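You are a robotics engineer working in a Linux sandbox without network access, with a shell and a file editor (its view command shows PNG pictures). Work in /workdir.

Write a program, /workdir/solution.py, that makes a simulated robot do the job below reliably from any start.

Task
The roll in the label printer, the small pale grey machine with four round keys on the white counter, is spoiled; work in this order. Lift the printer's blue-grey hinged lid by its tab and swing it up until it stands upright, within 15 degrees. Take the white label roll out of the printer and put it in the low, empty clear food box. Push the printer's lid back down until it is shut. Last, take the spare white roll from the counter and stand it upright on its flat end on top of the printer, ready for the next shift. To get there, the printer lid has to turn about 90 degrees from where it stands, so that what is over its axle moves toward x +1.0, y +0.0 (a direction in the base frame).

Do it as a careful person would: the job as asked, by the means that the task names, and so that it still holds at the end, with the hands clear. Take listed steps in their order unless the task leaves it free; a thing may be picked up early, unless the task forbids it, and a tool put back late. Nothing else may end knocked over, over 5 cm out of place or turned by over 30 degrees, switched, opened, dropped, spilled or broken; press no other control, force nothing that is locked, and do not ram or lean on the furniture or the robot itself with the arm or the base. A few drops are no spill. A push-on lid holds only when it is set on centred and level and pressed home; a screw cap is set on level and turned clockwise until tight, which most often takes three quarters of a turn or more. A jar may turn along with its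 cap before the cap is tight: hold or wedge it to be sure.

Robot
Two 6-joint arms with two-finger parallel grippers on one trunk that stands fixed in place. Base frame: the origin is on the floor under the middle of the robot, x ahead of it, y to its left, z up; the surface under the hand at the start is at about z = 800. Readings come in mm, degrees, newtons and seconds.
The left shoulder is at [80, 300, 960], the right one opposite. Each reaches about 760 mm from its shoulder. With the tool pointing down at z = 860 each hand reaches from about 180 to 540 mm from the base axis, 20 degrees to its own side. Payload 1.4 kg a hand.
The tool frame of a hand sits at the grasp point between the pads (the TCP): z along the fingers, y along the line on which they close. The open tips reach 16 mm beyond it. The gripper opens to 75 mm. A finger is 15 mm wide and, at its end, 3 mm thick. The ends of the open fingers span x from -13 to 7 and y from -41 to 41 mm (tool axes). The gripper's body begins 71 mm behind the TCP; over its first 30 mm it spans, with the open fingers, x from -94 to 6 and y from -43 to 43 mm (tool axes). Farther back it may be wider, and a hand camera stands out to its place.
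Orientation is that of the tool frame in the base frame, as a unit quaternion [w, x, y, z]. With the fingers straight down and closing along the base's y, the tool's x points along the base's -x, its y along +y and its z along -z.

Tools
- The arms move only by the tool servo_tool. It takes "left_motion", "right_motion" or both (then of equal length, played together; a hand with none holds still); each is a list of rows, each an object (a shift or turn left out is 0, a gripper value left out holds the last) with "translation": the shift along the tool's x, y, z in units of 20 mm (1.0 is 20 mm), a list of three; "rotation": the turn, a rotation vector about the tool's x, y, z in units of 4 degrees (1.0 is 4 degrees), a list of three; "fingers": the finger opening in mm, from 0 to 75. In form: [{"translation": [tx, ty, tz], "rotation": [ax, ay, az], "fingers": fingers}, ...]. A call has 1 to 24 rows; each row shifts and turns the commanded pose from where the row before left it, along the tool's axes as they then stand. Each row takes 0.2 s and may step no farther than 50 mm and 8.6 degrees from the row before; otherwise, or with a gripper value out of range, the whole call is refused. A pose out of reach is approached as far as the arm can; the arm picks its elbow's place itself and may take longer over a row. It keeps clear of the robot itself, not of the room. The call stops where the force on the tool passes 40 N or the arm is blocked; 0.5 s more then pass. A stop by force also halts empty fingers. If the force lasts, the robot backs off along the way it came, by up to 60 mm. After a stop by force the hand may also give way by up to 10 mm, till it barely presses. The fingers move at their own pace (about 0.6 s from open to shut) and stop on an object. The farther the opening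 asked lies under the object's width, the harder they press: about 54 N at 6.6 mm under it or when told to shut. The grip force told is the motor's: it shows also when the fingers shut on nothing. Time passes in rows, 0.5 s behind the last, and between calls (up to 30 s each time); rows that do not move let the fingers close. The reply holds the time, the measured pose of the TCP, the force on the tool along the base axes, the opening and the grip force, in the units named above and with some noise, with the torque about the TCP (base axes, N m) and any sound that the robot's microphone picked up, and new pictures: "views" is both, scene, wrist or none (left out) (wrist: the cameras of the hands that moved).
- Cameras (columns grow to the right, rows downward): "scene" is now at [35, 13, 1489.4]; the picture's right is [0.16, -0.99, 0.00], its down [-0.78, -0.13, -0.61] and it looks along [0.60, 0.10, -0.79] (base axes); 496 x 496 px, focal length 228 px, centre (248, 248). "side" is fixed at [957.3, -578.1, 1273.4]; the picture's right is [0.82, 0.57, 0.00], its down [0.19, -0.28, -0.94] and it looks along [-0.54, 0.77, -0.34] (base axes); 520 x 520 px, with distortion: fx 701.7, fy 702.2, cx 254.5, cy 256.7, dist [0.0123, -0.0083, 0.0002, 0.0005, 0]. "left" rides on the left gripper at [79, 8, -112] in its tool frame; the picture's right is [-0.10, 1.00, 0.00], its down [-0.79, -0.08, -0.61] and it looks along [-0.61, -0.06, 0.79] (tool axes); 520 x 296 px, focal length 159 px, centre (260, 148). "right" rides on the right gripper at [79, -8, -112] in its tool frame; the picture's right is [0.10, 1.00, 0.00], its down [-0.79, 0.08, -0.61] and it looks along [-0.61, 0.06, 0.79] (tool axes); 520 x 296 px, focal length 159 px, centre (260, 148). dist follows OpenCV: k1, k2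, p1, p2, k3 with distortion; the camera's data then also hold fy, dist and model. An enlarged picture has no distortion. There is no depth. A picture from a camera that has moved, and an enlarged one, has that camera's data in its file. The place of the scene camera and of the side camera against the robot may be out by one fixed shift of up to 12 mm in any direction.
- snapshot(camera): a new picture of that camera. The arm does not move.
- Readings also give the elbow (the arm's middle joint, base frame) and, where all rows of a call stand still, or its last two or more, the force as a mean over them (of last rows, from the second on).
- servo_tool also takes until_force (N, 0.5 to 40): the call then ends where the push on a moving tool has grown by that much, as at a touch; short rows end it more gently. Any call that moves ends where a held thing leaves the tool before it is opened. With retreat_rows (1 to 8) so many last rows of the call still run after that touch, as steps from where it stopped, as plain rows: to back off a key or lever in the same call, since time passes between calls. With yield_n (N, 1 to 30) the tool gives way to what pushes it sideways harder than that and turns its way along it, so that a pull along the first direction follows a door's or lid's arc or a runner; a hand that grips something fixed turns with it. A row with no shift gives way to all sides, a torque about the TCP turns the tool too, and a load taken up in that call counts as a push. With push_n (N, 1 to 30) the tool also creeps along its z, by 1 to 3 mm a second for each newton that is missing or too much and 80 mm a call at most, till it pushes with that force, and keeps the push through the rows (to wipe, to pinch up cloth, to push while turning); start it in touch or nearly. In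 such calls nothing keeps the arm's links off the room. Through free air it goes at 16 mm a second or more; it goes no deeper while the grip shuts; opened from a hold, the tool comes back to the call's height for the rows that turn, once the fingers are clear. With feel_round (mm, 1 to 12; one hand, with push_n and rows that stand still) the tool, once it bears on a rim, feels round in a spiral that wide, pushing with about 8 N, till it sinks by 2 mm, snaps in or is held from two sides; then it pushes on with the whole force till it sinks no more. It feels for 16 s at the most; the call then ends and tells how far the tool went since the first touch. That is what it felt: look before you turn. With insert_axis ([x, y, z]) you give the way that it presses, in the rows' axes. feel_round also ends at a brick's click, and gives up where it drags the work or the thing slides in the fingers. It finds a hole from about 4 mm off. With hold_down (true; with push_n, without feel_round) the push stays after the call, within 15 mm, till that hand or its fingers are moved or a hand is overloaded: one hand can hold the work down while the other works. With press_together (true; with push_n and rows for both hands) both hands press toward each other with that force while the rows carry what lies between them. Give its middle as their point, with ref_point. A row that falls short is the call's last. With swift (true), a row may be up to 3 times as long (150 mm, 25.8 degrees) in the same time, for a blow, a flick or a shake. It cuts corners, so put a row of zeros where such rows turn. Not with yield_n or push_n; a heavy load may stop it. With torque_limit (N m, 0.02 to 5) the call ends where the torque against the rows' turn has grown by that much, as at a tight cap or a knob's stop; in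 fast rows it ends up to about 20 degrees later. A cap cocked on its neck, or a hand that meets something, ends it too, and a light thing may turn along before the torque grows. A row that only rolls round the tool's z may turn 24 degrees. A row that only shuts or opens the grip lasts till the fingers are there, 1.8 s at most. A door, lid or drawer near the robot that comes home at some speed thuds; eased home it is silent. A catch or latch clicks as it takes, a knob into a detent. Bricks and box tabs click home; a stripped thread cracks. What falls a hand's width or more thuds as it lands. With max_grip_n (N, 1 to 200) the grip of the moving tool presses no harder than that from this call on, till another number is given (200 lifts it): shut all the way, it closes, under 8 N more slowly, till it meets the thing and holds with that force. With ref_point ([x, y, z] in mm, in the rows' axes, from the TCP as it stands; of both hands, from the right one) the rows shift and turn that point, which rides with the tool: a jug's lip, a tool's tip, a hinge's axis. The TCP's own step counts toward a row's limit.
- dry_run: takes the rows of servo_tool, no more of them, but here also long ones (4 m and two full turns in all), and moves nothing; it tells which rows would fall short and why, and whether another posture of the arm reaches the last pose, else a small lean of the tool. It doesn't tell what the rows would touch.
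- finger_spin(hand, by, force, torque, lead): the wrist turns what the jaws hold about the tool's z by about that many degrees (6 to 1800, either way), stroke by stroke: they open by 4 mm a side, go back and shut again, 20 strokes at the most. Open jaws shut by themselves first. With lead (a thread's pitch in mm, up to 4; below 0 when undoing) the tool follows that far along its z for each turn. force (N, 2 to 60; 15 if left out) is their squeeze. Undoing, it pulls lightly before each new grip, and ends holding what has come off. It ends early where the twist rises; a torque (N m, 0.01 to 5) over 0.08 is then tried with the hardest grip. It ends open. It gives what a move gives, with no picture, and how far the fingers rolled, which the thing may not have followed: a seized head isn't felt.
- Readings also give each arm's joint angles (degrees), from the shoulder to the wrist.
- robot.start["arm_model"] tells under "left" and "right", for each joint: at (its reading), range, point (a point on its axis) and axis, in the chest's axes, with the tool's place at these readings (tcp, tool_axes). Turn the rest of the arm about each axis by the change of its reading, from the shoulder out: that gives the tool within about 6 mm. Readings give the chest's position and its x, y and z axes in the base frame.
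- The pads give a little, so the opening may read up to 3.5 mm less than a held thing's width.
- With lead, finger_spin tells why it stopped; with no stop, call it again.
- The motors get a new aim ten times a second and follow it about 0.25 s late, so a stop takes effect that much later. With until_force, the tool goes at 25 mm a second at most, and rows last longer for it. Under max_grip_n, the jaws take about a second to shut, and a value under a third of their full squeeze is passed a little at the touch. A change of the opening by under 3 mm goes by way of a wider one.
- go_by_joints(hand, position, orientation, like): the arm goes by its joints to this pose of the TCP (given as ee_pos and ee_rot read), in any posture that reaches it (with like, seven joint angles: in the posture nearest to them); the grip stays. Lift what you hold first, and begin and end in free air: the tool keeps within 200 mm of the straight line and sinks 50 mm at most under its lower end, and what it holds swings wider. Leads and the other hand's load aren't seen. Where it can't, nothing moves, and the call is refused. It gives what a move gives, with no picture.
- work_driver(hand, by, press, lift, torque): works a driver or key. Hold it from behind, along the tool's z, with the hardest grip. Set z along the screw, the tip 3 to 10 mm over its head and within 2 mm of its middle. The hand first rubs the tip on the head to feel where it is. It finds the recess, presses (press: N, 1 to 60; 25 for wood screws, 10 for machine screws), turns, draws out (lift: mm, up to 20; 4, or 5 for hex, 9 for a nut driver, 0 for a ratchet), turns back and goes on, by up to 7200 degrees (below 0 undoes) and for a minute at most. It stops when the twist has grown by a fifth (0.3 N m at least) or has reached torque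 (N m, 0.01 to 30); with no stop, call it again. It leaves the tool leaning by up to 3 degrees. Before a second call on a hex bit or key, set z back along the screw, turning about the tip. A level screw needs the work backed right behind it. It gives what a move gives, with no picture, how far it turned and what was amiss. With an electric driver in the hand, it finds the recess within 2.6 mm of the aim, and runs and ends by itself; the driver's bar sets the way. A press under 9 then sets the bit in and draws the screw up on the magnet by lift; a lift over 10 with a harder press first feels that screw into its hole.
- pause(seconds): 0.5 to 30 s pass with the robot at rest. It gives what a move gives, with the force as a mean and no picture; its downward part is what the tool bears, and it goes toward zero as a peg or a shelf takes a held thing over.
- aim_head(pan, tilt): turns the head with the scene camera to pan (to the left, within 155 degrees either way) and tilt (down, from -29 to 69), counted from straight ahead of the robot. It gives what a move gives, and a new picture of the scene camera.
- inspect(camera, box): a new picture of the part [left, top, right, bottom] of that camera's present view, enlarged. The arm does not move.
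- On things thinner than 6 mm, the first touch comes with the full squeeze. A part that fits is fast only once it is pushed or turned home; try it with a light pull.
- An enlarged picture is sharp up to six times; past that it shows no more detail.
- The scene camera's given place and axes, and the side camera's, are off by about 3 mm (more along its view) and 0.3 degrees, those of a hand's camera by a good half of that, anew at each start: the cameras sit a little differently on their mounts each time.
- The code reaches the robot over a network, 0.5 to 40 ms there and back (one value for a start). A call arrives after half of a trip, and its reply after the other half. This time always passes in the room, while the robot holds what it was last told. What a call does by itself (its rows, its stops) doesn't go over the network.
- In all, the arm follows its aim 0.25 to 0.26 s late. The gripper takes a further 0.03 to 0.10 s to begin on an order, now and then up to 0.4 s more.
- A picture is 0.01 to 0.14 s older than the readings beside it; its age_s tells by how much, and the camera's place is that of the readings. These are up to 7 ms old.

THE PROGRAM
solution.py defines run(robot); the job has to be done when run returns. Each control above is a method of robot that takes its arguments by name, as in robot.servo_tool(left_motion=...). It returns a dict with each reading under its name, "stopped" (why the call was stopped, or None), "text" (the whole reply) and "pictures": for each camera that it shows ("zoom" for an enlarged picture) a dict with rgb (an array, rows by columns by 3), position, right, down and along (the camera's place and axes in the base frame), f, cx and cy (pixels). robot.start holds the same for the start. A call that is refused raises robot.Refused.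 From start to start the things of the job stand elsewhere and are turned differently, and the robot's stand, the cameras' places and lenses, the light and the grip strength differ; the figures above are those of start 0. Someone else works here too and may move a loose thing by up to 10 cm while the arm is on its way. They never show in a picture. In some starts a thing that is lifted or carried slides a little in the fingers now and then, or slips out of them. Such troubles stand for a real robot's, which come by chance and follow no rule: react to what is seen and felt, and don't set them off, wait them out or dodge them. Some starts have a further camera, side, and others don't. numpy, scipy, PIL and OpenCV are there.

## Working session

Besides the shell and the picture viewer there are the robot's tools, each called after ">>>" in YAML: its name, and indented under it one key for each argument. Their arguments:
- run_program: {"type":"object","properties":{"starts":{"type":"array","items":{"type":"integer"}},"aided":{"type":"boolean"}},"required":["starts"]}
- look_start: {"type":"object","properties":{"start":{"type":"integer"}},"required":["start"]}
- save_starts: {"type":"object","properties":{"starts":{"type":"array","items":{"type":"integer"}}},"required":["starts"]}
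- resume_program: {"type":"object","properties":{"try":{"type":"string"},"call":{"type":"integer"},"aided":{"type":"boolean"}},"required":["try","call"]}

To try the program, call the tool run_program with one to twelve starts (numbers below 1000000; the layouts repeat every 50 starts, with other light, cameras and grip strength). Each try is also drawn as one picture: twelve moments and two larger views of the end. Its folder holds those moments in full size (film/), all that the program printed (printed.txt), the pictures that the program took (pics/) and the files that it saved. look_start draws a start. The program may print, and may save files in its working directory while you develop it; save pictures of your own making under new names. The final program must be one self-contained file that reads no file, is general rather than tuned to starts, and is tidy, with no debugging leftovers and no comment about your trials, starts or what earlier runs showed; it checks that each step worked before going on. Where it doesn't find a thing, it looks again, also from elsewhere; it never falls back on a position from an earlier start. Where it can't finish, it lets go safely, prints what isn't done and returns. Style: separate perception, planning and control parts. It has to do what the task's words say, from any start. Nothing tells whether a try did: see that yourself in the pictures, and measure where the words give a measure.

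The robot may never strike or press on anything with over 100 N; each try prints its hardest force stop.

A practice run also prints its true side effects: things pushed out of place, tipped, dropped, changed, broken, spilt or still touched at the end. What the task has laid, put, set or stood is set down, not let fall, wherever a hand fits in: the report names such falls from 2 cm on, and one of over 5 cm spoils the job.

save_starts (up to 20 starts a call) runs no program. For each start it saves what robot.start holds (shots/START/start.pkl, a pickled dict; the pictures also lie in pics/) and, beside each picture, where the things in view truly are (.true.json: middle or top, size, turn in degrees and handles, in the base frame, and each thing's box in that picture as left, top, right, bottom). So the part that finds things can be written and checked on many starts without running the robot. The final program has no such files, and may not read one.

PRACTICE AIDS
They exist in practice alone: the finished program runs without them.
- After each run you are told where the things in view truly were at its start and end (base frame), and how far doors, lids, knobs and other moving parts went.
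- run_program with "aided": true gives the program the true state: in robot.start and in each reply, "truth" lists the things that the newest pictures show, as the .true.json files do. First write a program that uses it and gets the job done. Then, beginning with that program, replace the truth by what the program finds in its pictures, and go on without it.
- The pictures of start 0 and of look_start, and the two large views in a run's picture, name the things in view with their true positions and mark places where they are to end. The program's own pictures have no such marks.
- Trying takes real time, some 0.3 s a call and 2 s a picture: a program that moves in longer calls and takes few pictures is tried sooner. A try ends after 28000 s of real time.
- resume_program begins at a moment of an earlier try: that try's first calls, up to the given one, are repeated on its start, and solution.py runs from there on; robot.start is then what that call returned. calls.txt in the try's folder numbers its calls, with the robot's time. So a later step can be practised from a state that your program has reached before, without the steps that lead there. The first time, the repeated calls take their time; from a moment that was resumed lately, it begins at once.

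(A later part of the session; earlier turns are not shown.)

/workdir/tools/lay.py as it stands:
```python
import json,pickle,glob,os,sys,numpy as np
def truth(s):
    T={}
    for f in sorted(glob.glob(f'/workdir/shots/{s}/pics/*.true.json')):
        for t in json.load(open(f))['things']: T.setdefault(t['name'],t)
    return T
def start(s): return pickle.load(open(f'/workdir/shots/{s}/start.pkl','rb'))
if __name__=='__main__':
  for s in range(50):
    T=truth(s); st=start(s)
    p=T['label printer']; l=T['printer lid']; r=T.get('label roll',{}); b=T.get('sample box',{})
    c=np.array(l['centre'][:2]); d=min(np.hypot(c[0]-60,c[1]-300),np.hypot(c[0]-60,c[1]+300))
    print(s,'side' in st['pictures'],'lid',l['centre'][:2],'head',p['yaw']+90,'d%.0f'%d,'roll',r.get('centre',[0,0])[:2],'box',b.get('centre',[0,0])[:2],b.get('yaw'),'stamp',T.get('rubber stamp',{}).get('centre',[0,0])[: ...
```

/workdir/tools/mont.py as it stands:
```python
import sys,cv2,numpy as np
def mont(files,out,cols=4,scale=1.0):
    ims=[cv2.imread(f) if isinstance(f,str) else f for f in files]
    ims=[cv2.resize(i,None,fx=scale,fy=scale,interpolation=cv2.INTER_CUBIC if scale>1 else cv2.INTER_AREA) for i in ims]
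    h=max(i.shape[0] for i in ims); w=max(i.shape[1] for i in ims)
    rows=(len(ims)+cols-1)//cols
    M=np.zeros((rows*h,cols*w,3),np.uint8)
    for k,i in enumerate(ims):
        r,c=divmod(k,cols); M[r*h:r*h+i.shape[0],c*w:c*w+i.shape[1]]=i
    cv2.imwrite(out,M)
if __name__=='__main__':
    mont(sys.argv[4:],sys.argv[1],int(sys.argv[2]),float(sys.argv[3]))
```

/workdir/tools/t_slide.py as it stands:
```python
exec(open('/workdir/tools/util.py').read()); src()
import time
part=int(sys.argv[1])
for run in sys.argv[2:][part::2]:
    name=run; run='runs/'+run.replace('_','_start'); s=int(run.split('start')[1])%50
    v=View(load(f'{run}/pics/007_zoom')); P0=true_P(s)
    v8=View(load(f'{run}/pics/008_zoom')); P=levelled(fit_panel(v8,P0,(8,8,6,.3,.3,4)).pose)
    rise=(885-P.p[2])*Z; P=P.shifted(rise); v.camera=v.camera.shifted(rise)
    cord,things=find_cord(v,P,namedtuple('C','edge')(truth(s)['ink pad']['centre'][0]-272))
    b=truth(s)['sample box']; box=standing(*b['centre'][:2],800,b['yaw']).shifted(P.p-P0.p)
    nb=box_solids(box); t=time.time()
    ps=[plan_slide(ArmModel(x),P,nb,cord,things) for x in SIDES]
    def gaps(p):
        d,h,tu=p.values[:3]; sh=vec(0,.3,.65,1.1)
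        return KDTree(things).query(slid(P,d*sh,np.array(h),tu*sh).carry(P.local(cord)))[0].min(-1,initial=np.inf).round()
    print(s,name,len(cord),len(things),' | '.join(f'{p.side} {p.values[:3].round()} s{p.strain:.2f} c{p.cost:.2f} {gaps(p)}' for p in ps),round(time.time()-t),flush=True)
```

```bash
cd /workdir && diff dev/solution_030.py solution.py
```

```text
1132,1133c1132,1139
< def plan_lift(model, printer, around):
<     """Pinch the tab by its ends and let it pivot between the pads. Legs: approach, swing."""
---
> def pinching(printer, angle, tilt):
>     """The tool's pose on the tab, which pivots between the pads."""
>     return holding(lid_frame(printer, angle).at(TAB_PINCH), printer.R @ tool_axes(0.0, tilt), TAB_IN_TOOL)
> 
> 
> def plan_lift(model, printer, around, urge=1.0):
>     """Pinch the tab by its ends. The greater the urge to get the lid upright, the farther the arm stretches.
>     Legs: approach, swing. The last value is the angle reached."""
1139c1145
<         swing = holding(lid_frame(printer, angles).at(TAB_PINCH), printer.R @ tool_axes(0.0, tilts), TAB_IN_TOOL)
---
>         swing = pinching(printer, angles, tilts)
1145c1151,1152
<         return legs, [], (UPRIGHT - angle) / 40 + ((first_tilt - 30) / 80) ** 2 + ((last_tilt - first_tilt) / 120) ** 2
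---
>         odd = ((first_tilt - 30) / 80) ** 2 + ((last_tilt - first_tilt) / 120) ** 2
>         return legs, [], urge * (UPRIGHT - angle) / 40 + odd
1346c1353
< # ---- Sliding the printer, where its bay is out of reach ----
---
> # ---- Sliding the printer, where it stands too far away ----
1357,1359c1364,1366
< def plan_slide(model, printer, neighbours, cord, near_cord):
<     """The least slide of the printer that lets this arm take the roll and, if it can, keeps the trailing cord
<     off the things near it. The first values are for slid."""
---
> def plan_slide(model, printer, lift, neighbours, cord, near_cord):
>     """The least slide of the printer that lets this arm lift the lid to an angle and take the roll and, if it can,
>     keeps the trailing cord off the things near it. The first values are for slid."""
1362c1369
<     def propose(distance, heading, turned, *values):
---
>     def propose(distance, heading, turned, tilt, *values):
1367c1374,1375
<         leg = pick_leg(model.side, moved * CRADLE, hold, OPEN, around, *values[4:])
---
>         legs = [pick_leg(model.side, moved * CRADLE, hold, OPEN, around, *values[4:]),
>                 Leg(pinching(moved, lift, tilt), OPEN, [])]
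1370c1378
<         return [leg], crowding + [hold.strain], hold.poorness + 2 * sweep + (distance / 90) ** 2 + (turned / 25) ** 2
---
>         return legs, crowding + [hold.strain], hold.poorness + 2 * sweep + (distance / 90) ** 2 + (turned / 25) ** 2
1372c1380
<     return search(model, propose, [(0, 70), (100, 260), (-15, 15)] + END_GRIP.bounds + WAY_BOUNDS)
---
>     return search(model, propose, [(0, 70), (100, 260), (-15, 15), (40, 75)] + END_GRIP.bounds + WAY_BOUNDS)
1380c1388
<         drag = holding(stations.at(HINGE + TAB_PINCH), stations.R @ tool_axes(0.0, tilt), TAB_IN_TOOL)
---
>         drag = pinching(stations, 0.0, tilt)
1789c1797
< STAYS_UP, SHUT = 84.0, 2.5                              # angles of the lid
---
> STAYS_UP, HALF_OPEN, SHUT = 84.0, 45.0, 2.5             # angles of the lid
1790a1799
> ALONE_URGE = 10.0                                       # for an arm that has to bring the lid upright alone
1882,1883c1891,1892
<     def draw_printer_near(self):
<         """Slide the printer a little where neither arm reaches into its bay."""
---
>     def draw_printer(self, lift):
>         """Slide the printer a little, until an arm reaches into its bay and can lift the lid to an angle."""
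1886c1895,1896
<             self.drag_printer(slid(self.printer, *self.plans(plan_slide, self.neighbours(), *cord)[1].values[:3]))
---
>             plan = self.plans(plan_slide, lift, self.neighbours(), *cord)[1]
>             self.drag_printer(slid(self.printer, *plan.values[:3]))
1887a1898,1902
>         self.home = self.home or self.printer
>         self.attempt(draw)
>         self.find_printer()
> 
>     def bring_bay_within_reach(self):
1891,1893c1906
<             self.home = self.home or self.printer
<             self.attempt(draw)
<             self.find_printer()
---
>             self.draw_printer(HALF_OPEN)
1939a1953,1956
>         """Where the lid doesn't come to stand, the printer is drawn nearer."""
>         def lift():
>             return self.lift_lid() if self.lid < HALF_OPEN else self.swing_lid(UPRIGHT + 2)
> 
1944c1961,1966
<         self.achieve(lambda: self.lift_lid() if self.lid < 45 else self.swing_lid(UPRIGHT + 2), stands)
---
>         try:
>             self.achieve(lift, stands, tries=2)
>         except Trouble:
>             if self.lid <= SHUT:
>                 self.draw_printer(UPRIGHT)
>             self.achieve(lift, stands)
1947c1969
<         """Swing the lid up by its tab. Where that arm's reach ends early, the other takes over."""
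---
>         """Swing the lid up by its tab. Where that arm's reach ends early, the other takes over if it can."""
1950c1972
<         if plan.values[3] < UPRIGHT - 3:
---
>         if plan.values[-1] < UPRIGHT - 3:
1955c1977,1978
<         plan = feasible(plan_lift(arm.model, self.sight_printer(arm, plan.legs[1][0].R), self.around()))
---
>         printer = self.sight_printer(arm, plan.legs[1][0].R)
>         plan = plan_lift(arm.model, printer, self.around())
1957c1980,1984
<         approach, swing = plan.legs
---
>         if not relay or relay.strain >= 1:
>             plan, relay = plan_lift(arm.model, printer, self.around(), ALONE_URGE), None
>             if plan.values[-1] < STAYS_UP:
>                 raise Trouble("the upright lid is out of reach")
>         approach, swing = feasible(plan).legs
1962,1963c1989,1990
<         self.lid = plan.values[3] - 2
<         if relay and relay.strain < 1:
---
>         self.lid = plan.values[-1] - 2
>         if relay:
1973c2000
<         return plan_cage(helper.model, printer, lift.values[3] - 2, UPRIGHT, self.around(), lifter)
---
>         return plan_cage(helper.model, printer, lift.values[-1] - 2, UPRIGHT, self.around(), lifter)
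2170c2197
<     steps = [("finding the things", job.prepare), ("bringing the bay within reach", job.draw_printer_near),
---
>     steps = [("finding the things", job.prepare), ("bringing the bay within reach", job.bring_bay_within_reach),
```

```bash
cd /workdir && cat src/50_job.py
```

```text
# ======================================================================================
# The workplace: getting about and looking
# ======================================================================================

MIDDLE = vec(510, 0, COUNTER)
TILES = [(MIDDLE + y * Y, 180) for y in (0, 320, -320)]             # centre and reach of each
PANEL_FOUND = 0.5
PANS = (0.0, 25.0, -25.0)
CALIBRATION_TURNS = ((0, 30, 0), (-30, 15, 35), (25, 45, -35))      # heading, tilt and roll of the tool
SURVEY_TURNS = ((60, 30), (0, -5), (-60, 30))


def feasible(plan):
    if plan.strain >= 1:
        raise Trouble(f"the {plan.side} arm has no room or reach for its next move")
    return plan


class Workplace:
    """The robot, and what it knows of the things."""

    def __init__(self, robot):
        self.head = Head(robot)
        self.arms = {side: Arm(robot, side) for side in SIDES}
        self.printer = self.box = self.chart = None
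        self.lid = 0.0
        self.rolls = {}                     # where the "old" and the "spare" roll lie, unless they are held

    def other(self, arm):
        return next(other for other in self.arms.values() if other is not arm)

    def nearest_first(self, *points):
        return sorted(self.arms.values(), key=lambda arm: max(np.linalg.norm(p - arm_foot(arm.side)) for p in points))

    def loose_things(self, without=None):
        rolls = [roll for name, roll in self.rolls.items() if name != without and not in_bay(self.printer, roll.p)]
        return (box_solids(self.box) if self.box else []) + [roll_solid(roll) for roll in rolls]

    def neighbours(self, without=None):
        return self.loose_things(without) + ([Clutter(self.chart, 25)] if self.chart else [])

    def around(self):
        """What is in the way, apart from the printer and the arms."""
        return ROOM + self.neighbours()

    def things(self, without=None, printer=None):
        """What is in the way, apart from the arms."""
        printer = printer or self.printer
        machine = printer_solids(printer) + lid_solids(printer, self.lid) if printer else []
        return ROOM + self.neighbours(without) + machine

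    def obstacles(self, arm):
        return self.things() + arm_solids(self.other(arm).model, self.other(arm).aim)

    # ---- Getting about ----

    def travel(self, arm, goal):
        held = arm.hold.roll if arm.hold else None
        plan = plan_transit(arm.model, arm.aim, goal, arm.width(), self.obstacles(arm), held)
        arm.trim = np.zeros(3)
        if plan.strain >= 1 and arm.aim.p[2] < PANEL_HEIGHT + 100:
            arm.move([arm.aim.shifted(50 * Z)], NEAR_STEP)
            plan = plan_transit(arm.model, arm.aim, goal, arm.width(), self.obstacles(arm), held)
        arm.move(feasible(plan).legs[1] + [goal], CARRY_STEP if held else FREE_STEP)

    def park(self, arm):
        arm.leave()
        pose = waiting_pose(arm.side, self.chart) if arm.hold else parking_pose(arm.side)
        if arm.aim.gap(pose)[0] > 40:
            self.travel(arm, pose)

    def view_from(self, arm, target, axes):
        self.travel(arm, feasible(plan_look(arm.model, target, axes, self.obstacles(arm))).legs[0][0])

    # ---- Searching, mostly with the head ----

    def fit_printer(self, guess):
        view = self.head.look(guess.carry(block_corners((-75, -115, -20), (190, 115, 110))))
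        return view, fit_panel(view, guess, (8, 8, 6, 0.3, 0.3, 4))

    def search_printer(self):
        return self.fit_printer(search_panel(self.head.look(region(MIDDLE, 330)), (330, 720, -300, 300)))

    def find_printer(self):
        """Find the printer and its lid. The panel's known height corrects the scene camera's."""
        for pan, guess in [(0.0, self.printer)] * bool(self.printer) + [(pan, None) for pan in PANS]:
            self.head.aim(pan)
            view, fit = self.fit_printer(guess) if guess else self.search_printer()
            if fit.support > PANEL_FOUND:
                self.lid = lid_angle(view, levelled(fit.pose))[0]
                rise = (PANEL_HEIGHT - fit.pose.p[2]) * Z
                self.head.correction = self.head.correction.shifted(rise)
                self.printer = levelled(fit.pose).shifted(rise)
                return
        raise Trouble("the printer is not to be seen")

    def confirm_printer(self):
        """A last look before touching it. The arm may hide the printer, but it must not show elsewhere."""
        self.head.aim(0.0)
        fit = self.fit_printer(self.printer)[1]
        if fit.support < PANEL_FOUND:
            fit = self.search_printer()[1]
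        if fit.support > PANEL_FOUND and not same_place(fit.pose, self.printer, 0):
            raise Trouble("the printer is not where it was")

    def look_for(self, see, places, with_hands):
        """The best match that see(view, centre, reach) makes in ever more views of the places."""
        def by_head(pan, centre, reach):
            self.head.aim(pan)
            return self.head.look(region(centre, reach + 35))

        def by_hand(tilt, centre, reach):
            arm = self.nearest_first(centre)[0]
            self.view_from(arm, centre + reach / 2 * Z, tool_axes(bearing(centre - arm_foot(arm.side)), tilt))
            view = arm.look(region(centre, reach + 35))
            self.park(arm)
            return view

        best = Match(None, 0.0)
        for look, angle in [(by_head, pan) for pan in PANS] + [(by_hand, 10.0)] * with_hands:
            for centre, reach in places:
                best = max([best] + see(look(angle, centre, reach), centre, reach), key=lambda match: match.score)
                if best.score > SURE:
                    break
            if best.score > LIKELY:
                return best.pose
        return None

    def in_the_open(self, eye, points, clearance):
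        """Which points are clear of the printer and not hidden behind it."""
        body, plate = printer_bulk(self.printer, -5), lid_solids(self.printer, self.lid)[0]
        rays = points[:, :, None] + np.arange(0, 240, 10) * unit(eye - points)[:, :, None]
        return ((body.distance(points.T) > clearance) & (body.distance(rays).min(-1) > -10)
                & (plate.distance(rays).min(-1) > 4))

    def see_box(self, view, centre, reach):
        return find_box(view, centre, reach, lambda boxes: self.in_the_open(view.camera.p, boxes.p + 50 * Z, 36))

    def find_box(self):
        """Where the box was last seen, less proof will do."""
        def see(view, centre, reach):
            return [Match(pose, score + (LIKELY - EXPECTED) * bool(self.box and same_place(pose, self.box, 0)))
                    for pose, score in self.see_box(view, centre, reach)]

        places = ([(self.box.p, 110)] if self.box else []) + [TILES[1], TILES[0], TILES[2]]
        box = self.look_for(see, places, with_hands=not any(arm.hold for arm in self.arms.values()))
        if box is None:
            raise Trouble("the food box is not to be seen")
        self.box = on_counter(box)

    def may_be(self, name, eye, rolls):
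        """Which of these poses the roll may have: borne by something, in sight, and not the other roll."""
        top = over_printer(self.printer, rolls.p, end=BAY_FRONT if self.lid > 10 else HINGE[0])
        possible = np.where(rolls.p[:, 2] > PANEL_HEIGHT, top, self.in_the_open(eye, rolls.p, 20))
        if name == "spare":
            return possible & ~over_box(self.box, rolls.p)
        near_spare = np.linalg.norm(rolls.p - self.rolls["spare"].p, axis=1)
        return possible & (over_box(self.box, rolls.p) | (near_spare > np.where(abs(rolls.R[:, 2, 2]) > 0.9, 115, 48)))

    def find_roll(self, name, first):
        """Look for a roll at some likely places, then wherever it can have come to rest."""
        def see(view, centre, reach):
            if in_bay(self.printer, centre):
                return find_roll_in_bay(view, self.printer)
            return find_rolls(view, centre, reach, lambda rolls: self.may_be(name, view.camera.p, rolls))

        self.rolls.pop(name, None)
        inside = [(self.printer.at(CRADLE.p), 60), (self.box.p + BOX_FLOOR * Z, 70)] if name == "old" else []
        roll = self.look_for(see, first + inside + TILES + [(self.printer.at(PRINTER_MIDDLE) + 3 * Z, 130)], True)
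        if roll is None:
            raise Trouble(f"the {name} roll is not to be seen")
        self.rolls[name] = roll

    def draw_chart(self):
        known = [self.printer.carry(PRINTER_CORNERS), lid_frame(self.printer, self.lid).carry(LID_CORNERS),
                 self.box.carry(BOX_CORNERS)] + [roll.carry(1.1 * ROLL_POINTS) for roll in self.rolls.values()]
        self.head.aim(0.0)
        self.chart = Chart(self.head.look(region(MIDDLE, 450)), known)

    # ---- Looking with a hand, which tells where things are relative to that hand ----

    def sight_printer(self, arm, axes):
        """The printer as the arm finds it from a posture with nearly these tool axes."""
        self.view_from(arm, self.printer.p, axes)
        spread = [(14, 14, 10, 3, 3, 3), (7, 7, 6, 2, 2, 2), (5, 5, 4, 1, 1, 1)][min(len(arm.model.sightings), 2)]
        fit = fit_panel(arm.look(self.printer.carry(block_corners((-85, -115, 0), (85, 115, 0)))), self.printer, spread)
        if fit.support < PANEL_FOUND or fit.pose.gap(self.printer)[0] > 3.5 * spread[0]:
            raise Trouble(f"the {arm.side} hand doesn't see the printer where it was")
        in_tool = arm.pose().inverse() * fit.pose
        arm.learn(in_tool, self.printer, fit.covariance)
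        return levelled(arm.pose() * in_tool)

    def calibrate(self, arm):
        arm.model.sightings.clear()
        heading, sign = bearing(self.printer.p - arm_foot(arm.side)), SIDES[arm.side]
        for turned, tilt, roll in CALIBRATION_TURNS:
            self.sight_printer(arm, tool_axes(heading + sign * turned, tilt, sign * roll))
        self.park(arm)

    def sight_roll(self, arm, roll):
        """The roll as the arm finds it, or None."""
        match = fit_roll(arm.look(region(foot_of(roll), 70)), roll, (6, 6, 2, 0, 0, 3))
        return match.pose if match.score > EXPECTED else None

    def cords_around(self, roll):
        """Points of dark things around a standing roll. A hand looks from three sides if the head sees any."""
        tangle = Tangle(roll, self.chart, roll_solid(roll), printer_bulk(self.printer, 4)._replace(rounding=3))
        space, arm = region(foot_of(roll), 90, 90), self.nearest_first(roll.p)[0]
        self.head.aim(0.0)
        tangle.carve(self.head.look(space))
        if len(tangle.spots(votes=1, within=28)) > 5:
            for turned, tilt in SURVEY_TURNS:
                self.view_from(arm, roll.p, tool_axes(bearing(roll.p - arm_foot(arm.side)) + turned, tilt))
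                tangle.carve(arm.look(space))
            self.park(arm)
        return tangle.spots(votes=2)

    def sight_box(self, arm):
        """The best match of the box that the arm makes past the roll that it holds."""
        view = self.look_past_roll(arm, region(self.box.p, 150))
        return max([fit_box(view, self.box)] + self.see_box(view, self.box.p, 110), key=lambda match: match.score)

    def look_past_roll(self, arm, points=np.zeros((0, 3))):
        """See how the held roll lies in the fingers. Returns a view of some points with that roll masked."""
        view = arm.look(np.concatenate([points, (arm.pose() * arm.hold.roll).carry(1.9 * ROLL_POINTS)]))
        match = fit_held_roll(view, arm.pose(), arm.hold.roll)
        if match.score > KNOWN:
            arm.hold = arm.hold._replace(roll=match.pose)
        view.hide((arm.pose() * arm.hold.roll).carry(1.15 * ROLL_POINTS))
        return view


# ======================================================================================
# The job
# ======================================================================================

TAB_GRIP, DRAG_GRIP, ROLL_GRIP = 12.0, 45.0, 40.0       # newtons
STAYS_UP, HALF_OPEN, SHUT = 84.0, 45.0, 2.5             # angles of the lid
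EASY, FAIR, HARD = 0.55, 0.7, 0.85                      # strains of plans
ALONE_URGE = 10.0                                       # for an arm that has to bring the lid upright alone
SLACK, NEAR_HOME, IN_PLACE = 15.0, 36.0, 44.0           # how far the printer may be from where it stood

Pick = namedtuple("Pick", "arm planner plan hold opening")


class Job(Workplace):
    def __init__(self, robot):
        super().__init__(robot)
        self.home = None                    # where the printer stood, if it had to be drawn near
        self.last_place = None              # where the roll in work last rested
        self.daring = FAIR                  # the strain up to which that roll is taken straight to its spot

    def plans(self, planner, *more):
        """The arm with the cheaper plan for the printer, and that plan."""
        plan = cheapest(planner(arm.model, self.printer, *more) for arm in self.arms.values())
        return self.arms[plan.side], plan

    def attempt(self, action):
        try:
            action()
        except Trouble as trouble:
            print(f"Looking again: {trouble}.")
        self.stand_back()

    def achieve(self, action, done, tries=4):
        """Act and then look, until it is done."""
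        for _ in range(tries):
            self.attempt(action)
            if done():
                return
        raise Trouble("several tries have failed")

    def stand_back(self):
        """Let go safely and park both arms."""
        for arm in sorted(self.arms.values(), key=lambda arm: not (arm.hold or arm.way_out)):
            try:
                self.free(arm)
            except Trouble as trouble:
                print(f"Backing off: {trouble}.")
                self.free(arm)

    def free(self, arm):
        if arm.hold and arm.holds(arm.hold.width):
            arm.leave()
            self.put_aside(arm)
        arm.hold = None
        if arm.opening == 0:
            arm.relax()
            arm.set_fingers(OPEN)
        self.park(arm)
        arm.set_fingers(OPEN)

    def let_go(self):
        """The last resort: lower a held roll until it touches something, open the hand and raise it."""
        for arm in self.arms.values():
            if arm.hold:
                height = foot_of(arm.aim * arm.hold.roll)[2] - COUNTER
                arm.follow([arm.aim.shifted(-height * Z)], FINE_STEP, until_force=8)
            if arm.opening == 0:
                arm.set_fingers(OPEN)
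            if arm.aim.p[2] < PANEL_HEIGHT + 100:
                arm.follow([arm.aim.shifted(100 * Z)], NEAR_STEP)

    def prepare(self):
        """Survey the counter and calibrate the arms."""
        def calibrate():
            for arm in self.arms.values():
                self.calibrate(arm)

        def is_calibrated():
            landmark = self.printer
            self.find_printer()
            return landmark.gap(self.printer)[0] < 3 and all(
                len(arm.model.sightings) == len(CALIBRATION_TURNS) for arm in self.arms.values())

        for arm in self.arms.values():
            arm.move([arm.aim.shifted(110 * Z)])
        self.stand_back()
        self.find_printer()
        self.find_box()
        self.find_roll("spare", [TILES[2]])
        self.draw_chart()
        self.achieve(calibrate, is_calibrated)

    # ---- The printer's place ----

    def bay_strain(self):
        around = self.around() + printer_solids(self.printer) + lid_solids(self.printer, UPRIGHT)
        cradle = self.printer * CRADLE
        return min(plan_pick(END_GRIP, arm.model, cradle, around)[0].strain for arm in self.arms.values())

    def draw_printer(self, lift):
        """Slide the printer a little, until an arm reaches into its bay and can lift the lid to an angle."""
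        def draw():
            cord = find_cord(self.head.look(region(self.printer.at(HINGE), 200)), self.printer, self.chart)
            plan = self.plans(plan_slide, lift, self.neighbours(), *cord)[1]
            self.drag_printer(slid(self.printer, *plan.values[:3]))

        self.home = self.home or self.printer
        self.attempt(draw)
        self.find_printer()

    def bring_bay_within_reach(self):
        for enough in np.linspace(EASY, HARD, 3):
            if self.bay_strain() < enough:
                return
            self.draw_printer(HALF_OPEN)

    def put_printer_back(self):
        """Not quite all the way, since the cord would bulge into the things beside it."""
        def push():
            self.drag_printer(self.home.toward(self.printer, SLACK / self.displacement()))

        def is_home():
            self.find_printer()
            return self.displacement() < IN_PLACE

        try:
            if self.home and self.displacement() > NEAR_HOME:
                self.achieve(push, is_home, tries=3)
        except Trouble:
            print(f"The printer stays {self.displacement():.0f} mm from where it stood.")
        if self.lid > SHUT:
            self.shut_lid()

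    def displacement(self):
        return np.linalg.norm(self.printer.at(PRINTER_MIDDLE) - self.home.at(PRINTER_MIDDLE))

    def drag_printer(self, goal):
        arm, plan = self.plans(plan_drag, goal, self.around())
        printer = self.sight_printer(arm, plan.legs[1][0].R)
        approach, drag = feasible(plan_drag(arm.model, printer, goal, self.around())).legs
        self.pinch_tab(arm, approach + drag[:1], DRAG_GRIP)
        arm.haul(drag[1:])
        arm.relax()
        self.printer = goal.shifted((arm.aim.p - drag[-1].p) * vec(1, 1, 0))
        self.release_tab(arm)

    # ---- The lid ----

    def pinch_tab(self, arm, way, force):
        self.travel(arm, way[0])
        self.confirm_printer()
        arm.enter(way)
        arm.grip(force, 2 * TAB_HALF_WIDTH)
        arm.way_out = []

    def release_tab(self, arm):
        arm.way_out = [arm.aim.shifted(50 * unit(Z - 0.6 * arm.aim.R[:, 2]))]
        arm.set_fingers(OPEN)
        arm.leave()

    def open_lid(self):
        """Where the lid doesn't come to stand, the printer is drawn nearer."""
        def lift():
            return self.lift_lid() if self.lid < HALF_OPEN else self.swing_lid(UPRIGHT + 2)

        def stands():
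            self.find_printer()
            return self.lid >= STAYS_UP

        try:
            self.achieve(lift, stands, tries=2)
        except Trouble:
            if self.lid <= SHUT:
                self.draw_printer(UPRIGHT)
            self.achieve(lift, stands)

    def lift_lid(self):
        """Swing the lid up by its tab. Where that arm's reach ends early, the other takes over if it can."""
        arm, plan = self.plans(plan_lift, self.around())
        helper, helper_sees = self.other(arm), None
        if plan.values[-1] < UPRIGHT - 3:
            relay = self.plan_relay(helper, self.printer, plan)
            if relay.strain < HARD:
                helper_sees = self.sight_printer(helper, relay.legs[1][0].R)
                self.park(helper)
        printer = self.sight_printer(arm, plan.legs[1][0].R)
        plan = plan_lift(arm.model, printer, self.around())
        relay = helper_sees and self.plan_relay(helper, helper_sees, plan)
        if not relay or relay.strain >= 1:
            plan, relay = plan_lift(arm.model, printer, self.around(), ALONE_URGE), None
            if plan.values[-1] < STAYS_UP:
                raise Trouble("the upright lid is out of reach")
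        approach, swing = feasible(plan).legs
        self.pinch_tab(arm, approach + swing[:1], TAB_GRIP)
        arm.trim = np.zeros(3)
        arm.move(swing[1:], NEAR_STEP)
        arm.settle()
        self.lid = plan.values[-1] - 2
        if relay:
            self.enter_cage(helper, relay)
            self.release_tab(arm)
            self.park(arm)
            self.swing_cage(helper, relay, UPRIGHT)
        else:
            self.release_tab(arm)

    def plan_relay(self, helper, printer, lift):
        lifter = arm_solids(self.other(helper).model, lift.legs[1][-1])
        return plan_cage(helper.model, printer, lift.values[-1] - 2, UPRIGHT, self.around(), lifter)

    def enter_cage(self, arm, plan):
        arm.set_fingers(plan.values[0])
        self.travel(arm, plan.legs[0][0])
        self.confirm_printer()
        arm.settle()
        arm.enter(plan.legs[0])

    def swing_cage(self, arm, plan, goal):
        arm.move(plan.legs[1][1:], NEAR_STEP)
        arm.settle(tries=1)
        arm.way_out, self.lid = plan.legs[2][-2::-1], goal
        arm.leave()

    def swing_lid(self, goal):
        arm, plan = self.plans(plan_cage, self.lid, goal, self.around())
        printer = self.sight_printer(arm, plan.legs[1][0].R)
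        plan = feasible(plan_cage(arm.model, printer, self.lid, goal, self.around()))
        self.enter_cage(arm, plan)
        self.swing_cage(arm, plan, goal)

    def shut_lid(self):
        def shut():
            if self.lid > 15:
                self.swing_lid(5.0)
            self.press_lid()

        def is_shut():
            self.find_printer()
            return self.lid <= SHUT

        self.achieve(shut, is_shut)

    def press_lid(self):
        arm = self.nearest_first(self.printer.at(HINGE))[0]
        way = feasible(plan_press(arm.model, self.printer, self.around())).legs[0]
        self.park(self.other(arm))
        arm.set_fingers(1.0)
        self.travel(arm, way[0])
        self.confirm_printer()
        arm.enter(way + [way[-1].shifted(-(PRESS_GAP + 10) * Z)], touch=True)
        arm.leave()

    # ---- The rolls ----

    def planners_for(self, roll, spot):
        """The ways in which a roll may be taken, as functions that plan them."""
        if in_bay(self.printer, roll.p):
            grips = [END_GRIP] if same_place(roll, self.printer * CRADLE, 2) else [NARROW_GRIP, SKEWED_GRIP]
            return [partial(plan_pick, grip) for grip in grips]
        if not is_upright(roll):
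            return [partial(plan_pick, END_GRIP)] * (not spot.upright) + [partial(plan_pick, SIDE_GRIP)]
        cords = [] if over_printer(self.printer, roll.p) else self.cords_around(roll)
        return [partial(plan_disentangle, cords) if len(cords) else partial(plan_pick, SIDE_GRIP)]

    def choose_pick(self, name, planners, spot):
        """The easiest way to take a roll to a spot."""
        roll, picks = self.rolls[name], []
        for arm in self.nearest_first(roll.p, spot.frame.p):
            for planner in planners:
                picks.append(Pick(arm, planner, *planner(arm.model, roll, self.things(name), spot)))
                if picks[-1].plan.strain < EASY and picks[-1].plan.cost < 2:
                    return picks[-1]
        return min(picks, key=lambda pick: pick.plan.cost)

    def free_spot(self, sides, roll):
        things = self.loose_things() + printer_solids(self.printer)
        return spot_on_counter(self.chart, things, sides, roll.p, is_upright(roll))

    def carry_roll(self, name, spot, put):
        """Take a roll to a spot, or else to a place on the counter from where the next try can."""
        roll = self.rolls[name]
        planners = self.planners_for(roll, spot)
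        pick = self.choose_pick(name, planners, spot)
        if pick.plan.strain >= self.daring:
            self.draw_chart()
            aside = self.free_spot(SIDES, roll)
            easier = self.choose_pick(name, planners + [partial(plan_pick, END_GRIP)] * (not is_upright(roll)), aside)
            if easier.plan.strain < pick.plan.strain:
                pick, spot, put = easier, aside, self.put_aside
        self.daring = max(EASY, self.daring - 0.15)
        feasible(pick.plan)
        if in_bay(self.printer, roll.p):
            way, hold = self.approach_bay(name, pick, spot)
        else:
            way, hold = self.approach_roll(name, pick)
        arm = pick.arm
        arm.set_fingers(pick.opening)
        arm.enter(way)
        arm.grip(ROLL_GRIP, hold.width)
        arm.hold, self.last_place = squared(hold), foot_of(self.rolls.pop(name))
        arm.leave()
        put(arm)

    def approach_bay(self, name, pick, spot):
        """Bring the hand over the roll in the printer. Returns the way down and the hold."""
        printer = self.sight_printer(pick.arm, pick.plan.legs[0][-1].R)
        roll = printer * self.printer.inverse() * self.rolls[name]
        plan, hold, _ = pick.planner(pick.arm.model, roll, self.things(name, printer), spot, pick.plan.values)
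        self.travel(pick.arm, feasible(plan).legs[0][0])
        self.confirm_printer()
        return plan.legs[0], hold

    def approach_roll(self, name, pick):
        """Bring the hand over a loose roll and see that it is still there. Returns the way down and the hold."""
        roll, way = self.rolls[name], pick.plan.legs[0]
        self.travel(pick.arm, way[0])
        seen = self.sight_roll(pick.arm, roll)
        if seen is None:
            self.park(pick.arm)
            self.find_roll(name, [(foot_of(roll), 110)])
            if not same_place(self.rolls[name], roll, 2):
                raise Trouble(f"the {name} roll is not where it was")
            self.travel(pick.arm, way[0])
        return [pose.shifted(((seen or roll).p - roll.p) * vec(1, 1, 0)) for pose in way], pick.hold

    def way_down(self, arm, spot):
        if not arm.holds(arm.hold.width):
            raise Trouble("the roll has slipped out")
        return feasible(plan_place(arm.model, spot, arm.hold, self.things())).legs[1]

    def set_down(self, arm, spot):
        way = self.way_down(arm, spot)
        self.travel(arm, way[0])
        self.last_place = foot_of(way[-1] * arm.hold.roll)
        arm.enter(way[:-1] + [way[-1].shifted(-3 * Z)], touch=True)
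        arm.set_fingers(arm.hold.width + 14)
        arm.hold = None
        arm.leave()

    def put_aside(self, arm):
        """Set the held roll on the counter, if possible where both arms reach it."""
        shared, own = (self.free_spot(sides, arm.aim * arm.hold.roll) for sides in (SIDES, [arm.side]))
        self.set_down(arm, shared if plan_place(arm.model, shared, arm.hold, self.things()).strain < 1 else own)
        self.daring = 1.0

    def put_in_box(self, arm, upright):
        """Look at the box from above it. Where the hand isn't sure of it, the head looks too."""
        for _ in range(4):
            expected = self.box
            self.travel(arm, self.way_down(arm, spot_in_box(expected, upright))[0])
            seen = self.sight_box(arm)
            is_near = seen.score > KNOWN and seen.pose.gap(expected)[0] < 18
            if seen.score > (EXPECTED if is_near else SURE):
                self.box, is_there = on_counter(seen.pose), is_near
            else:
                self.park(arm)
                self.find_box()
                is_there = same_place(self.box, expected, 0)
            if is_there:
                self.box = on_counter(seen.pose) if is_near else self.box
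                return self.set_down(arm, spot_in_box(self.box, upright))
        raise Trouble("the box does not stay in its place")

    def put_on_lid(self, arm):
        self.travel(arm, self.way_down(arm, spot_on_lid(self.printer))[0])
        self.look_past_roll(arm)
        self.confirm_printer()
        self.set_down(arm, spot_on_lid(self.printer))

    def find_again(self, name):
        self.find_printer()
        self.find_box()
        self.find_roll(name, [(self.last_place, 70)])
        self.last_place = foot_of(self.rolls[name])
        return self.rolls[name]

    def discard_old_roll(self):
        def carry():
            upright = is_upright(self.rolls["old"])
            self.carry_roll("old", spot_in_box(self.box, upright), lambda arm: self.put_in_box(arm, upright))

        def is_in_box():
            roll = self.find_again("old")
            return over_box(self.box, roll.p)

        self.find_box()
        self.rolls["old"] = self.printer * CRADLE
        self.last_place = foot_of(self.rolls["old"])
        self.achieve(carry, is_in_box, tries=8)

    def stand_spare_roll(self):
        def carry():
            self.carry_roll("spare", spot_on_lid(self.printer), self.put_on_lid)

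        def stands_on_lid():
            roll = self.find_again("spare")
            return is_upright(roll) and over_printer(self.printer, roll.p, start=BAY_START + 10)

        self.last_place, self.daring = foot_of(self.rolls["spare"]), HARD
        self.find_again("spare")
        self.achieve(carry, stands_on_lid, tries=8)


def run(robot):
    job = Job(robot)
    steps = [("finding the things", job.prepare), ("bringing the bay within reach", job.bring_bay_within_reach),
             ("opening the lid", job.open_lid), ("putting the old roll in the box", job.discard_old_roll),
             ("shutting the lid", job.shut_lid), ("leaving the printer in its place", job.put_printer_back),
             ("standing the spare roll on the printer", job.stand_spare_roll)]
    for k, (_, step) in enumerate(steps):
        try:
            step()
        except Exception as trouble:
            print(f"Stopped: {trouble}. Not done: {'; '.join(name for name, _ in steps[k:])}.")
            job.let_go()
            return
    print("Done.")
```

```bash
cd /workdir && cat src/31_rolls.py; cat tools/util.py; ls runs | tr '\n' ' '
```

```text
# ---- The rolls ----

# The roll's frame in the tool, its width there, how poor the hold is, and how near to none at all.
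Hold = namedtuple("Hold", "roll width poorness strain")
# A kind of hold as a function of some values, the bounds of these, and the opening to approach with.
Grip = namedtuple("Grip", "hold bounds opening")
# A place for a roll: a frame on the surface, how far off it the roll may be, whether it is to stand,
# and from how high it is lowered.
Spot = namedtuple("Spot", "frame slack upright height")


def end_grip(depth, forward, skew, twist):
    """A roll held by its flat ends."""
    roll = Pose(points_of(forward, 0, depth), about(X, skew) @ about(Z, twist) @ facing(Y, Z))
    poorness = (depth / 38) ** 4 + (forward / 25) ** 2 + (skew / 18) ** 2 + (twist / 18) ** 2
    overlap = FINGER_TIP - depth + ROLL_RADIUS * np.cos(np.radians(skew)) - ROLL_LENGTH / 2 * abs(roll.R[..., 2, 2])
    return Hold(roll, ROLL_LENGTH, poorness, lack(overlap - 6.5, 6))


def side_grip(lean, along, ahead=0.0):
    """A roll held across its diameter, with its axis leaning away from the fingers."""
    axes = about(Y, lean)
    roll = Pose(vec(-3, 0, 0) + apply(axes, points_of(-ahead, 0, along)), facing(axes[..., 2], Z))
    poorness = ((along - 8 * axes[..., 2, 2]) / 30) ** 2 + ((lean - 38) / 110) ** 2 + (ahead / 7) ** 2
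    return Hold(roll, 2 * ROLL_RADIUS, poorness, lack(ROLL_LENGTH / 2 - abs(along), 5))


def squared(hold):
    """The pads square up a roll that they take by its ends."""
    return hold._replace(roll=Pose(hold.roll.p, facing(Y, Z))) if hold.width == ROLL_LENGTH else hold


END_GRIP = Grip(end_grip, [(2, 29), (-8, 8), (-9, 9), (-10, 10)], OPEN)
SIDE_GRIP = Grip(side_grip, [(10, 170), (-16, 16)], OPEN)
SKEWED_GRIP = Grip(end_grip, [(2, 29), (-8, 8), (-30, 30), (-20, 20)], OPEN)
NARROW_GRIP = Grip(side_grip, [(10, 170), (-26, 26), (-4, 9)], 2 * ROLL_RADIUS + 10)
WAY_BOUNDS = [(-1, 1), (-120, 120), (0, 1.5)]
PICK_HEIGHT = 80.0


def way_to(side, roll, hold, length, flip, spin, slant):
    """A straight way down to the pose in which the tool has this hold of the roll."""
    outward = unit((roll.p - arm_foot(side)) * vec(1, 1, 0))
    axis = roll.R[..., 2] * np.where(flip > 0, 1, -1)[..., None]
    tool = Pose(roll.p, facing(axis, outward - Z) @ about(Z, spin)) * hold.roll.inverse()
    return drawn_back(tool, length * unit(Z - slant[..., None] * tool.R[..., 2]))


def oddness(spin, slant):
    return (spin / 200) ** 2 + (slant / 3) ** 2


def pick_leg(side, roll, hold, opening, around, *way):
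    clearance = min(7, (opening - 2 * ROLL_RADIUS) / 2)
    return Leg(way_to(side, roll, hold, PICK_HEIGHT, *way), opening, around + [roll_solid(roll, clearance)])


def place_bounds(spot):
    return [(-spot.slack[0], spot.slack[0]), (-spot.slack[1], spot.slack[1]), (-90, 90)] + WAY_BOUNDS


def place_legs(side, spot, hold, around, x, y, heading, *way):
    """The way down with the roll, the same way up with open fingers, and a penalty."""
    roll = spot.frame * resting_rolls(x, y, 0, None if spot.upright else heading)
    down = way_to(side, roll, hold, spot.height, *way)
    legs = [Leg(down.shifted(10 * Z), hold.width, around, hold.roll), Leg(down, hold.width + 14, around)]
    return legs, 0.3 * ((x / spot.slack[0]) ** 2 + (y / spot.slack[1]) ** 2) + oddness(*way[1:])


def brinkward(way):
    """A penalty for a way up toward the counter's edge, over which a roll that slips would fall."""
    return (np.maximum(way.p[:, -1:, 0] - way.p[:, :1, 0], 0) / 100) ** 2


def plan_pick(grip, model, roll, around, spot=None, guess=None):
    """A hold of the roll with which it can also be set down at the spot.
    Returns the plan, the hold and the fingers' opening on the way."""
    count = len(grip.bounds)

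    def propose(*values):
        hold, way = grip.hold(*values[:count]), values[count:count + 3]
        down = pick_leg(model.side, roll, hold, grip.opening, around, *way)
        legs, penalty = place_legs(model.side, spot, hold, around, *values[count + 3:]) if spot else ([], 0)
        return [down] + legs, [hold.strain], hold.poorness + oddness(*way[1:]) + brinkward(down.poses) + penalty

    plan = search(model, propose, grip.bounds + WAY_BOUNDS + (place_bounds(spot) if spot else []), guess)
    return plan, grip.hold(*plan.values[:count]), grip.opening


def hand_gap(tool, points, inner, outer):
    """How far points are from the hand, whose fingers sweep between two openings; negative inside it."""
    x, y, z = np.moveaxis(tool.inverse().carry(points), -1, 0)
    outline = np.max([x - 6.5, z - 15, 0.67 * (z - 14) - 0.74 * (x + 7)], 0)
    fingers = np.max([outline, inner / 2 - abs(y), abs(y) - outer / 2 - 3 - 0.3 * np.maximum(-z - 5, 0)], 0)
    return np.minimum(fingers, np.max([z + 56, abs(y) - 55, abs(x + 45) - 52], 0)).min(-1)


def plan_disentangle(spots, model, roll, around, spot):
    """As plan_pick, for a standing roll with a cord around it. The way leads sideways first, then up.
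    The cord bends, so brushing it is a lesser evil than catching it in the fingers."""
    sideways, upward = vec(65, 65, 65, 48, 34, 22, 11, 0)[:, None], vec(1, 0.5, 0, 0, 0, 0, 0, 0)[:, None]

    def propose(lean, along, ahead, spin, heading, rise, *place):
        hold = side_grip(lean, along, ahead)
        tool = way_to(model.side, roll, hold, 0, -1 + 0 * spin, spin, 0 * spin).pick((slice(None), [0]))
        out = (about(Z, bearing(-tool.R[..., 2]) + heading) @ about(-Y, rise))[..., 0]
        way = holding(tool.p + sideways * out + upward * (PICK_HEIGHT - sideways[0] * out[..., 2:]) * Z, tool.R)
        gaps = [(1.0, hand_gap(tool, spots, -OPEN, OPEN)), (0.4, hand_gap(way, spots, OPEN, OPEN)),
                (0.4, hand_gap(way, spots, hold.width, hold.width)),
                (0.6, roll_solid(way * hold.roll).distance(spots.T).min(-1))]
        touching = sum(weight * (lack(gap, 9) ** 2).max(-1, keepdims=True) for weight, gap in gaps)
        legs, penalty = place_legs(model.side, spot, hold, around, *place)
        odd = (spin / 300) ** 2 + (heading / 200) ** 2 + ((rise - 80) / 200) ** 2 + brinkward(way)
        return [Leg(way, OPEN, around + [roll_solid(roll, 7)])] + legs, [], penalty + hold.poorness + touching + odd

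    bounds = [(2, 70), (-16, 24), (-6, 6), (-150, 150), (-180, 180), (8, 90)]
    plan = search(model, propose, bounds + place_bounds(spot))
    return plan, side_grip(*plan.values[:3]), OPEN


def plan_place(model, spot, hold, around):
    """The last leg is the way down."""
    def propose(*values):
        legs, penalty = place_legs(model.side, spot, hold, around, *values)
        return legs, [], penalty

    return search(model, propose, place_bounds(spot))


def spot_in_box(box, upright):
    return Spot(box.shifted(BOX_FLOOR * Z), (40, 10), upright, 110)


def spot_on_lid(printer):
    behind_tab = TAB_X + TAB_HALF_THICK + ROLL_RADIUS + 14
    return Spot(lid_frame(printer, 0.0) * standing(behind_tab, 0, LID_TOP), (8, 40), True, 65)


def spot_on_counter(chart, things, sides, near, upright):
    """A bare place on the counter, within easy reach of all of these arms and not far from a point."""
    points = points_of(chart.x, chart.y, COUNTER + 45).reshape(-1, 3)
    room = np.min([chart.room.ravel()] + [solid.distance(points.T) for solid in things], 0)
    far = np.max([np.linalg.norm((points - arm_foot(side))[:, :2], axis=1) for side in sides], 0)
    costs = np.maximum(abs(far - 380), 50) + 8 * np.maximum(65 - room, 0) + 0.15 * np.linalg.norm(points - near, axis=1)
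    return Spot(standing(*points[np.argmin(costs), :2], COUNTER), (8, 8), upright, 65)


# ---- Sliding the printer, where it stands too far away ----

FOOTPRINT = np.array([(x, y, -45) for x in np.linspace(OUTLET_FRONT + 15, HINGE[0], 8)
                      for y in np.linspace(-HALF_WIDTH, HALF_WIDTH, 6)])


def slid(printer, distance, heading, turned):
    middle = printer.at(PRINTER_MIDDLE) + distance[..., None] * about(Z, heading)[..., 0]
    return holding(middle, printer.R @ about(Z, turned), PRINTER_MIDDLE)


def plan_slide(model, printer, lift, neighbours, cord, near_cord):
    """The least slide of the printer that lets this arm lift the lid to an angle and take the roll and, if it can,
    keeps the trailing cord off the things near it. The first values are for slid."""
    shares, cord, near_cord = vec(0.3, 0.6, 1.0), printer.local(cord), KDTree(near_cord)

    def propose(distance, heading, turned, tilt, *values):
        moved, hold = slid(printer, distance, heading, turned), end_grip(*values[:4])
        around = ROOM + printer_solids(moved) + lid_solids(moved, UPRIGHT)
        footprint = np.swapaxes(moved.carry(FOOTPRINT), -1, -2)
        crowding = [lack(solid.distance(footprint).min(-1), 20) for solid in neighbours]
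        legs = [pick_leg(model.side, moved * CRADLE, hold, OPEN, around, *values[4:]),
                Leg(pinching(moved, lift, tilt), OPEN, [])]
        gaps = near_cord.query(slid(printer, distance * shares, heading, turned * shares).carry(cord))[0]
        sweep = (lack(np.maximum(gaps.min(-1, initial=np.inf), 4), 24) ** 2).mean(-1, keepdims=True)
        return legs, crowding + [hold.strain], hold.poorness + 2 * sweep + (distance / 90) ** 2 + (turned / 25) ** 2

    return search(model, propose, [(0, 70), (100, 260), (-15, 15), (40, 75)] + END_GRIP.bounds + WAY_BOUNDS)


def plan_drag(model, printer, goal, around):
    """Pinch the tab of the shut lid and take the printer along. Legs: approach, drag."""
    stations = stack([printer.toward(goal, share) for share in np.linspace(0, 1, 4)])

    def propose(tilt):
        drag = pinching(stations, 0.0, tilt)
        first = drag.pick((slice(None), [0]))
        approach = drawn_back(first, -45 * first.R[..., 2], (1.0, 0.5, 0.2))
        legs = [Leg(approach, OPEN, around + printer_solids(printer) + lid_solids(printer, 0.0, 5)),
                Leg(drag, 2 * TAB_HALF_WIDTH, around + printer_solids(stations))]
        return legs, [], ((tilt - 30) / 80) ** 2

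    return search(model, propose, [(5, 58)])


import sys,json,glob,os,pickle
sys.path.insert(0,'/workdir/tools')
import numpy as np, cv2
from mont import mont
from lay import truth,start
def load(f):
    f=f.replace('.png','').replace('.json','')
    c={k:(np.array(v) if isinstance(v,list) else v) for k,v in json.load(open(f+'.json')).items()}
    c['rgb']=cv2.imread(f+'.png')[...,::-1].copy(); return c
def grid(im,a,b,k,step=10):
    for x in range(int(np.ceil(a[0]/step))*step,int(a[-1]),step):
        u=int((x-a[0])*k); cv2.line(im,(u,0),(u,14),(0,0,255),1); 
        if x%(2*step)==0: cv2.putText(im,str(x),(u-10,26),0,.4,(0,0,255))
    for y in range(int(np.ceil(b[0]/step))*step,int(b[-1]),step):
        v=int((y-b[0])*k); cv2.line(im,(0,v),(14,v),(0,0,255),1)
        if y%(2*step)==0: cv2.putText(im,str(y),(16,v+4),0,.4,(0,0,255))
def src(*names):
    import __main__
    for f in sorted(glob.glob('/workdir/src/*.py')):
        exec(compile(open(f).read(),f,'exec'),__main__.__dict__)
    np.set_printoptions(precision=1,suppress=True,linewidth=200)
def canvas(v,k=2,gamma=.7): return cv2.resize((255*(v.rgb[...,::-1]/255)**gamma).astype(np.uint8),None,fx=k,fy=k,interpolation=cv2.INTER_CUBIC)
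def poly(im,v,pts,col=(0,0,255),k=2,closed=True):
    cv2.polylines(im,[np.round(((v.project(np.array(pts,float))+.5)*k-.5)*16).astype(np.int32)],closed,col,1,cv2.LINE_AA,4)
def wire(im,v,F,lo,hi,col=(0,0,255),k=2):
    c=lambda z:[F.at(np.array(p,float)) for p in ((lo[0],lo[1],z),(hi[0],lo[1],z),(hi[0],hi[1],z),(lo[0],hi[1],z))]
    poly(im,v,c(lo[2]),col,k); poly(im,v,c(hi[2]),col,k)
    for a,b in zip(c(lo[2]),c(hi[2])): poly(im,v,[a,b],col,k)
def ring(im,v,c,ax,r,col=(0,255,0),k=2):
    ax=np.array(ax,float); a=np.cross(ax,[.3,.5,.8]); a/=np.linalg.norm(a); b=np.cross(ax,a); t=np.linspace(0,6.283,48)[:,None]
    poly(im,v,c+r*(np.cos(t)*a+np.sin(t)*b),col,k)
def true_P(s):
    import __main__ as m
    l=truth(s)['printer lid']; h=truth(s)['label printer']['yaw']+90
    return m.standing(*l['pivot'][:2],885,h)*m.Pose(np.array([-166.,0,0]),np.eye(3))

def kept(f):
    import __main__ as m
    d=pickle.load(open(f,'rb'))
    v=m.View(dict(rgb=d['rgb'],position=d['p'],right=d['R'][:,0],down=d['R'][:,1],along=d['R'][:,2],f=d['f'],cx=d['c'][0]+.5,cy=d['c'][1]+.5)); v.hidden=d['hidden']
    for k in d:
        if isinstance(d[k],tuple) and len(d[k])==2 and np.shape(d[k][1])==(3,3): d[k]=m.Pose(*d[k])
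    return v,d
004_start4 005_start0 006_start9 007_start3 007_start9 008_start34 009_start48 010_start46 011_start63 011_start71 011_start82 012_start9 013_start3 013_start82 013_start9 014_start13 014_start17 014_start22 014_start3 014_start7 014_start82 015_start1 015_start10 015_start13 015_start15 015_start19 015_start29 015_start33 015_start36 015_start44 015_start47 015_start6 015_start7 016_start49 017_start16 017_start44 017_start49 018_start16 018_start31 018_start44 018_start49 019_start24 019_start42 019_start49 019_start99 020_start102 020_start105 020_start108 020_start111 020_start112 020_start114 020_start118 020_start120 020_start123 020_start125 020_start126 021_start127 021_start128 021_start130 021_start135 021_start137 021_start138 021_start139 021_start140 021_start141 021_start143 021_start145 022_start202 022_start205 022_start211 022_start214 022_start228 022_start238 022_start240 022_start245 023_start202 023_start205 023_start206 023_start222 023_start232 023_start238 023_start240 023_start245 024_start202 024_start203 024_start205 024_start209 024_start222 024_start232 024_start238 024_start240 025_start301 025_start306 025_start307 025_start310 025_start313 025_start315 025_start317 025_start332 025_start333 025_start336 025_start347 025_start349 026_start1018 026_start1019 026_start1020 026_start1021 026_start1022 026_start1023 026_start1024 026_start1025 026_start1026 026_start1027 026_start1028 026_start1029 027_start1029 027_start1030 027_start1031 027_start1032 027_start1033 027_start1034 027_start1035 027_start1036 027_start1037 027_start1038 027_start1039 027_start1040 028_start1041 028_start1042 028_start1043 028_start1044 028_start1045 028_start1046 028_start1047 028_start1048 028_start1049 028_start1050 028_start1051 028_start1052 029_start1056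 029_start1063 029_start1065 029_start1082 029_start1097 029_start1101 029_start1115 029_start1147 030_start1053 030_start1054 030_start1055 030_start1057 030_start1058 030_start1059 030_start1060 030_start1061 030_start1062 030_start1064 030_start1094 030_start1099 031_start1066 031_start1067 031_start1068 031_start1069 031_start1070 031_start1071 031_start1072 031_start1073 031_start1074 031_start1075 031_start1076 031_start1077 
```

```bash
cd /workdir && sed -i 's/plan_slide(ArmModel(x),P,nb,cord,things)/plan_slide(ArmModel(x),P,float(os.environ.get("LIFT",45)),nb,cord,things)/' tools/t_slide.py && R="029_1056 029_1063 029_1065 029_1082 029_1097 029_1101 029_1115 029_1147"; (python3 tools/t_slide.py 0 $R & python3 tools/t_slide.py 1 $R; wait); echo; R="031_1077 031_1072 027_1033 026_1028"; (LIFT=90 python3 tools/t_slide.py 0 $R & LIFT=90 python3 tools/t_slide.py 1 $R; wait)
```

```text
13 029_1063 94 248 left [ 70. 150.   6.] s0.27 c1.35 [ 5. 13. 22. 47.] | right [ 70. 209.  12.] s0.81 c4.65 [ 5.  1.  5. 20.] 5
6 029_1056 87 268 left [ 44. 131.  10.] s0.24 c1.18 [ 5.  2. 25. 56.] | right [ 56. 178.  15.] s0.18 c1.72 [ 5.  2. 19. 48.] 6
32 029_1082 40 0 left [ 70. 120. -15.] s0.80 c2.64 [inf inf inf inf] | right [ 53. 211.  -4.] s0.24 c0.71 [inf inf inf inf] 2
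15 029_1065 89 196 left [ 43. 107.   5.] s0.26 c0.77 [ 5. 12. 28. 53.] | right [ 22. 192.  15.] s0.31 c1.05 [ 5. 12. 28. 50.] 5
1 029_1101 112 437 left [ 52. 155.   1.] s0.11 c0.64 [103. 117. 133. 154.] | right [ 70. 219.  15.] s4.28 c48.16 [103.  94.  85.  78.] 7
47 029_1097 136 186 left [ 51. 151.   7.] s0.26 c0.85 [11. 18. 24. 34.] | right [ 70. 183.  12.] s0.33 c1.84 [11. 13. 14. 21.] 7
47 029_1147 123 196 left [ 55. 152.   7.] s0.14 c0.89 [14. 17. 22. 34.] | right [ 61. 208.  15.] s0.38 c2.01 [14. 14. 15. 19.] 8
15 029_1115 83 202 left [ 62. 117.   5.] s0.05 c0.97 [ 5. 12. 31. 62.] | right [ 46. 173.  14.] s0.21 c1.26 [ 5.  8. 25. 53.] 6

22 031_1072 84 0 left [  4. 119.   0.] s0.04 c0.20 [inf inf inf inf] | right [ 69. 212.   5.] s0.18 c0.96 [inf inf inf inf] 3
27 031_1077 55 8 left [ 11. 163.   1.] s0.13 c0.27 [29. 30. 31. 33.] | right [ 48. 215.   8.] s0.24 c0.78 [29. 28. 29. 32.] 3
33 027_1033 44 209 left [ 69. 143.   2.] s0.31 c1.23 [ 5. 21. 44. 73.] | right [ 42. 197.  11.] s0.12 c0.91 [ 5. 14. 27. 45.] 3
28 026_1028 75 0 left [  9. 131.   0.] s0.04 c0.21 [inf inf inf inf] | right [ 70. 218.   3.] s0.34 c1.23 [inf inf inf inf] 3
```

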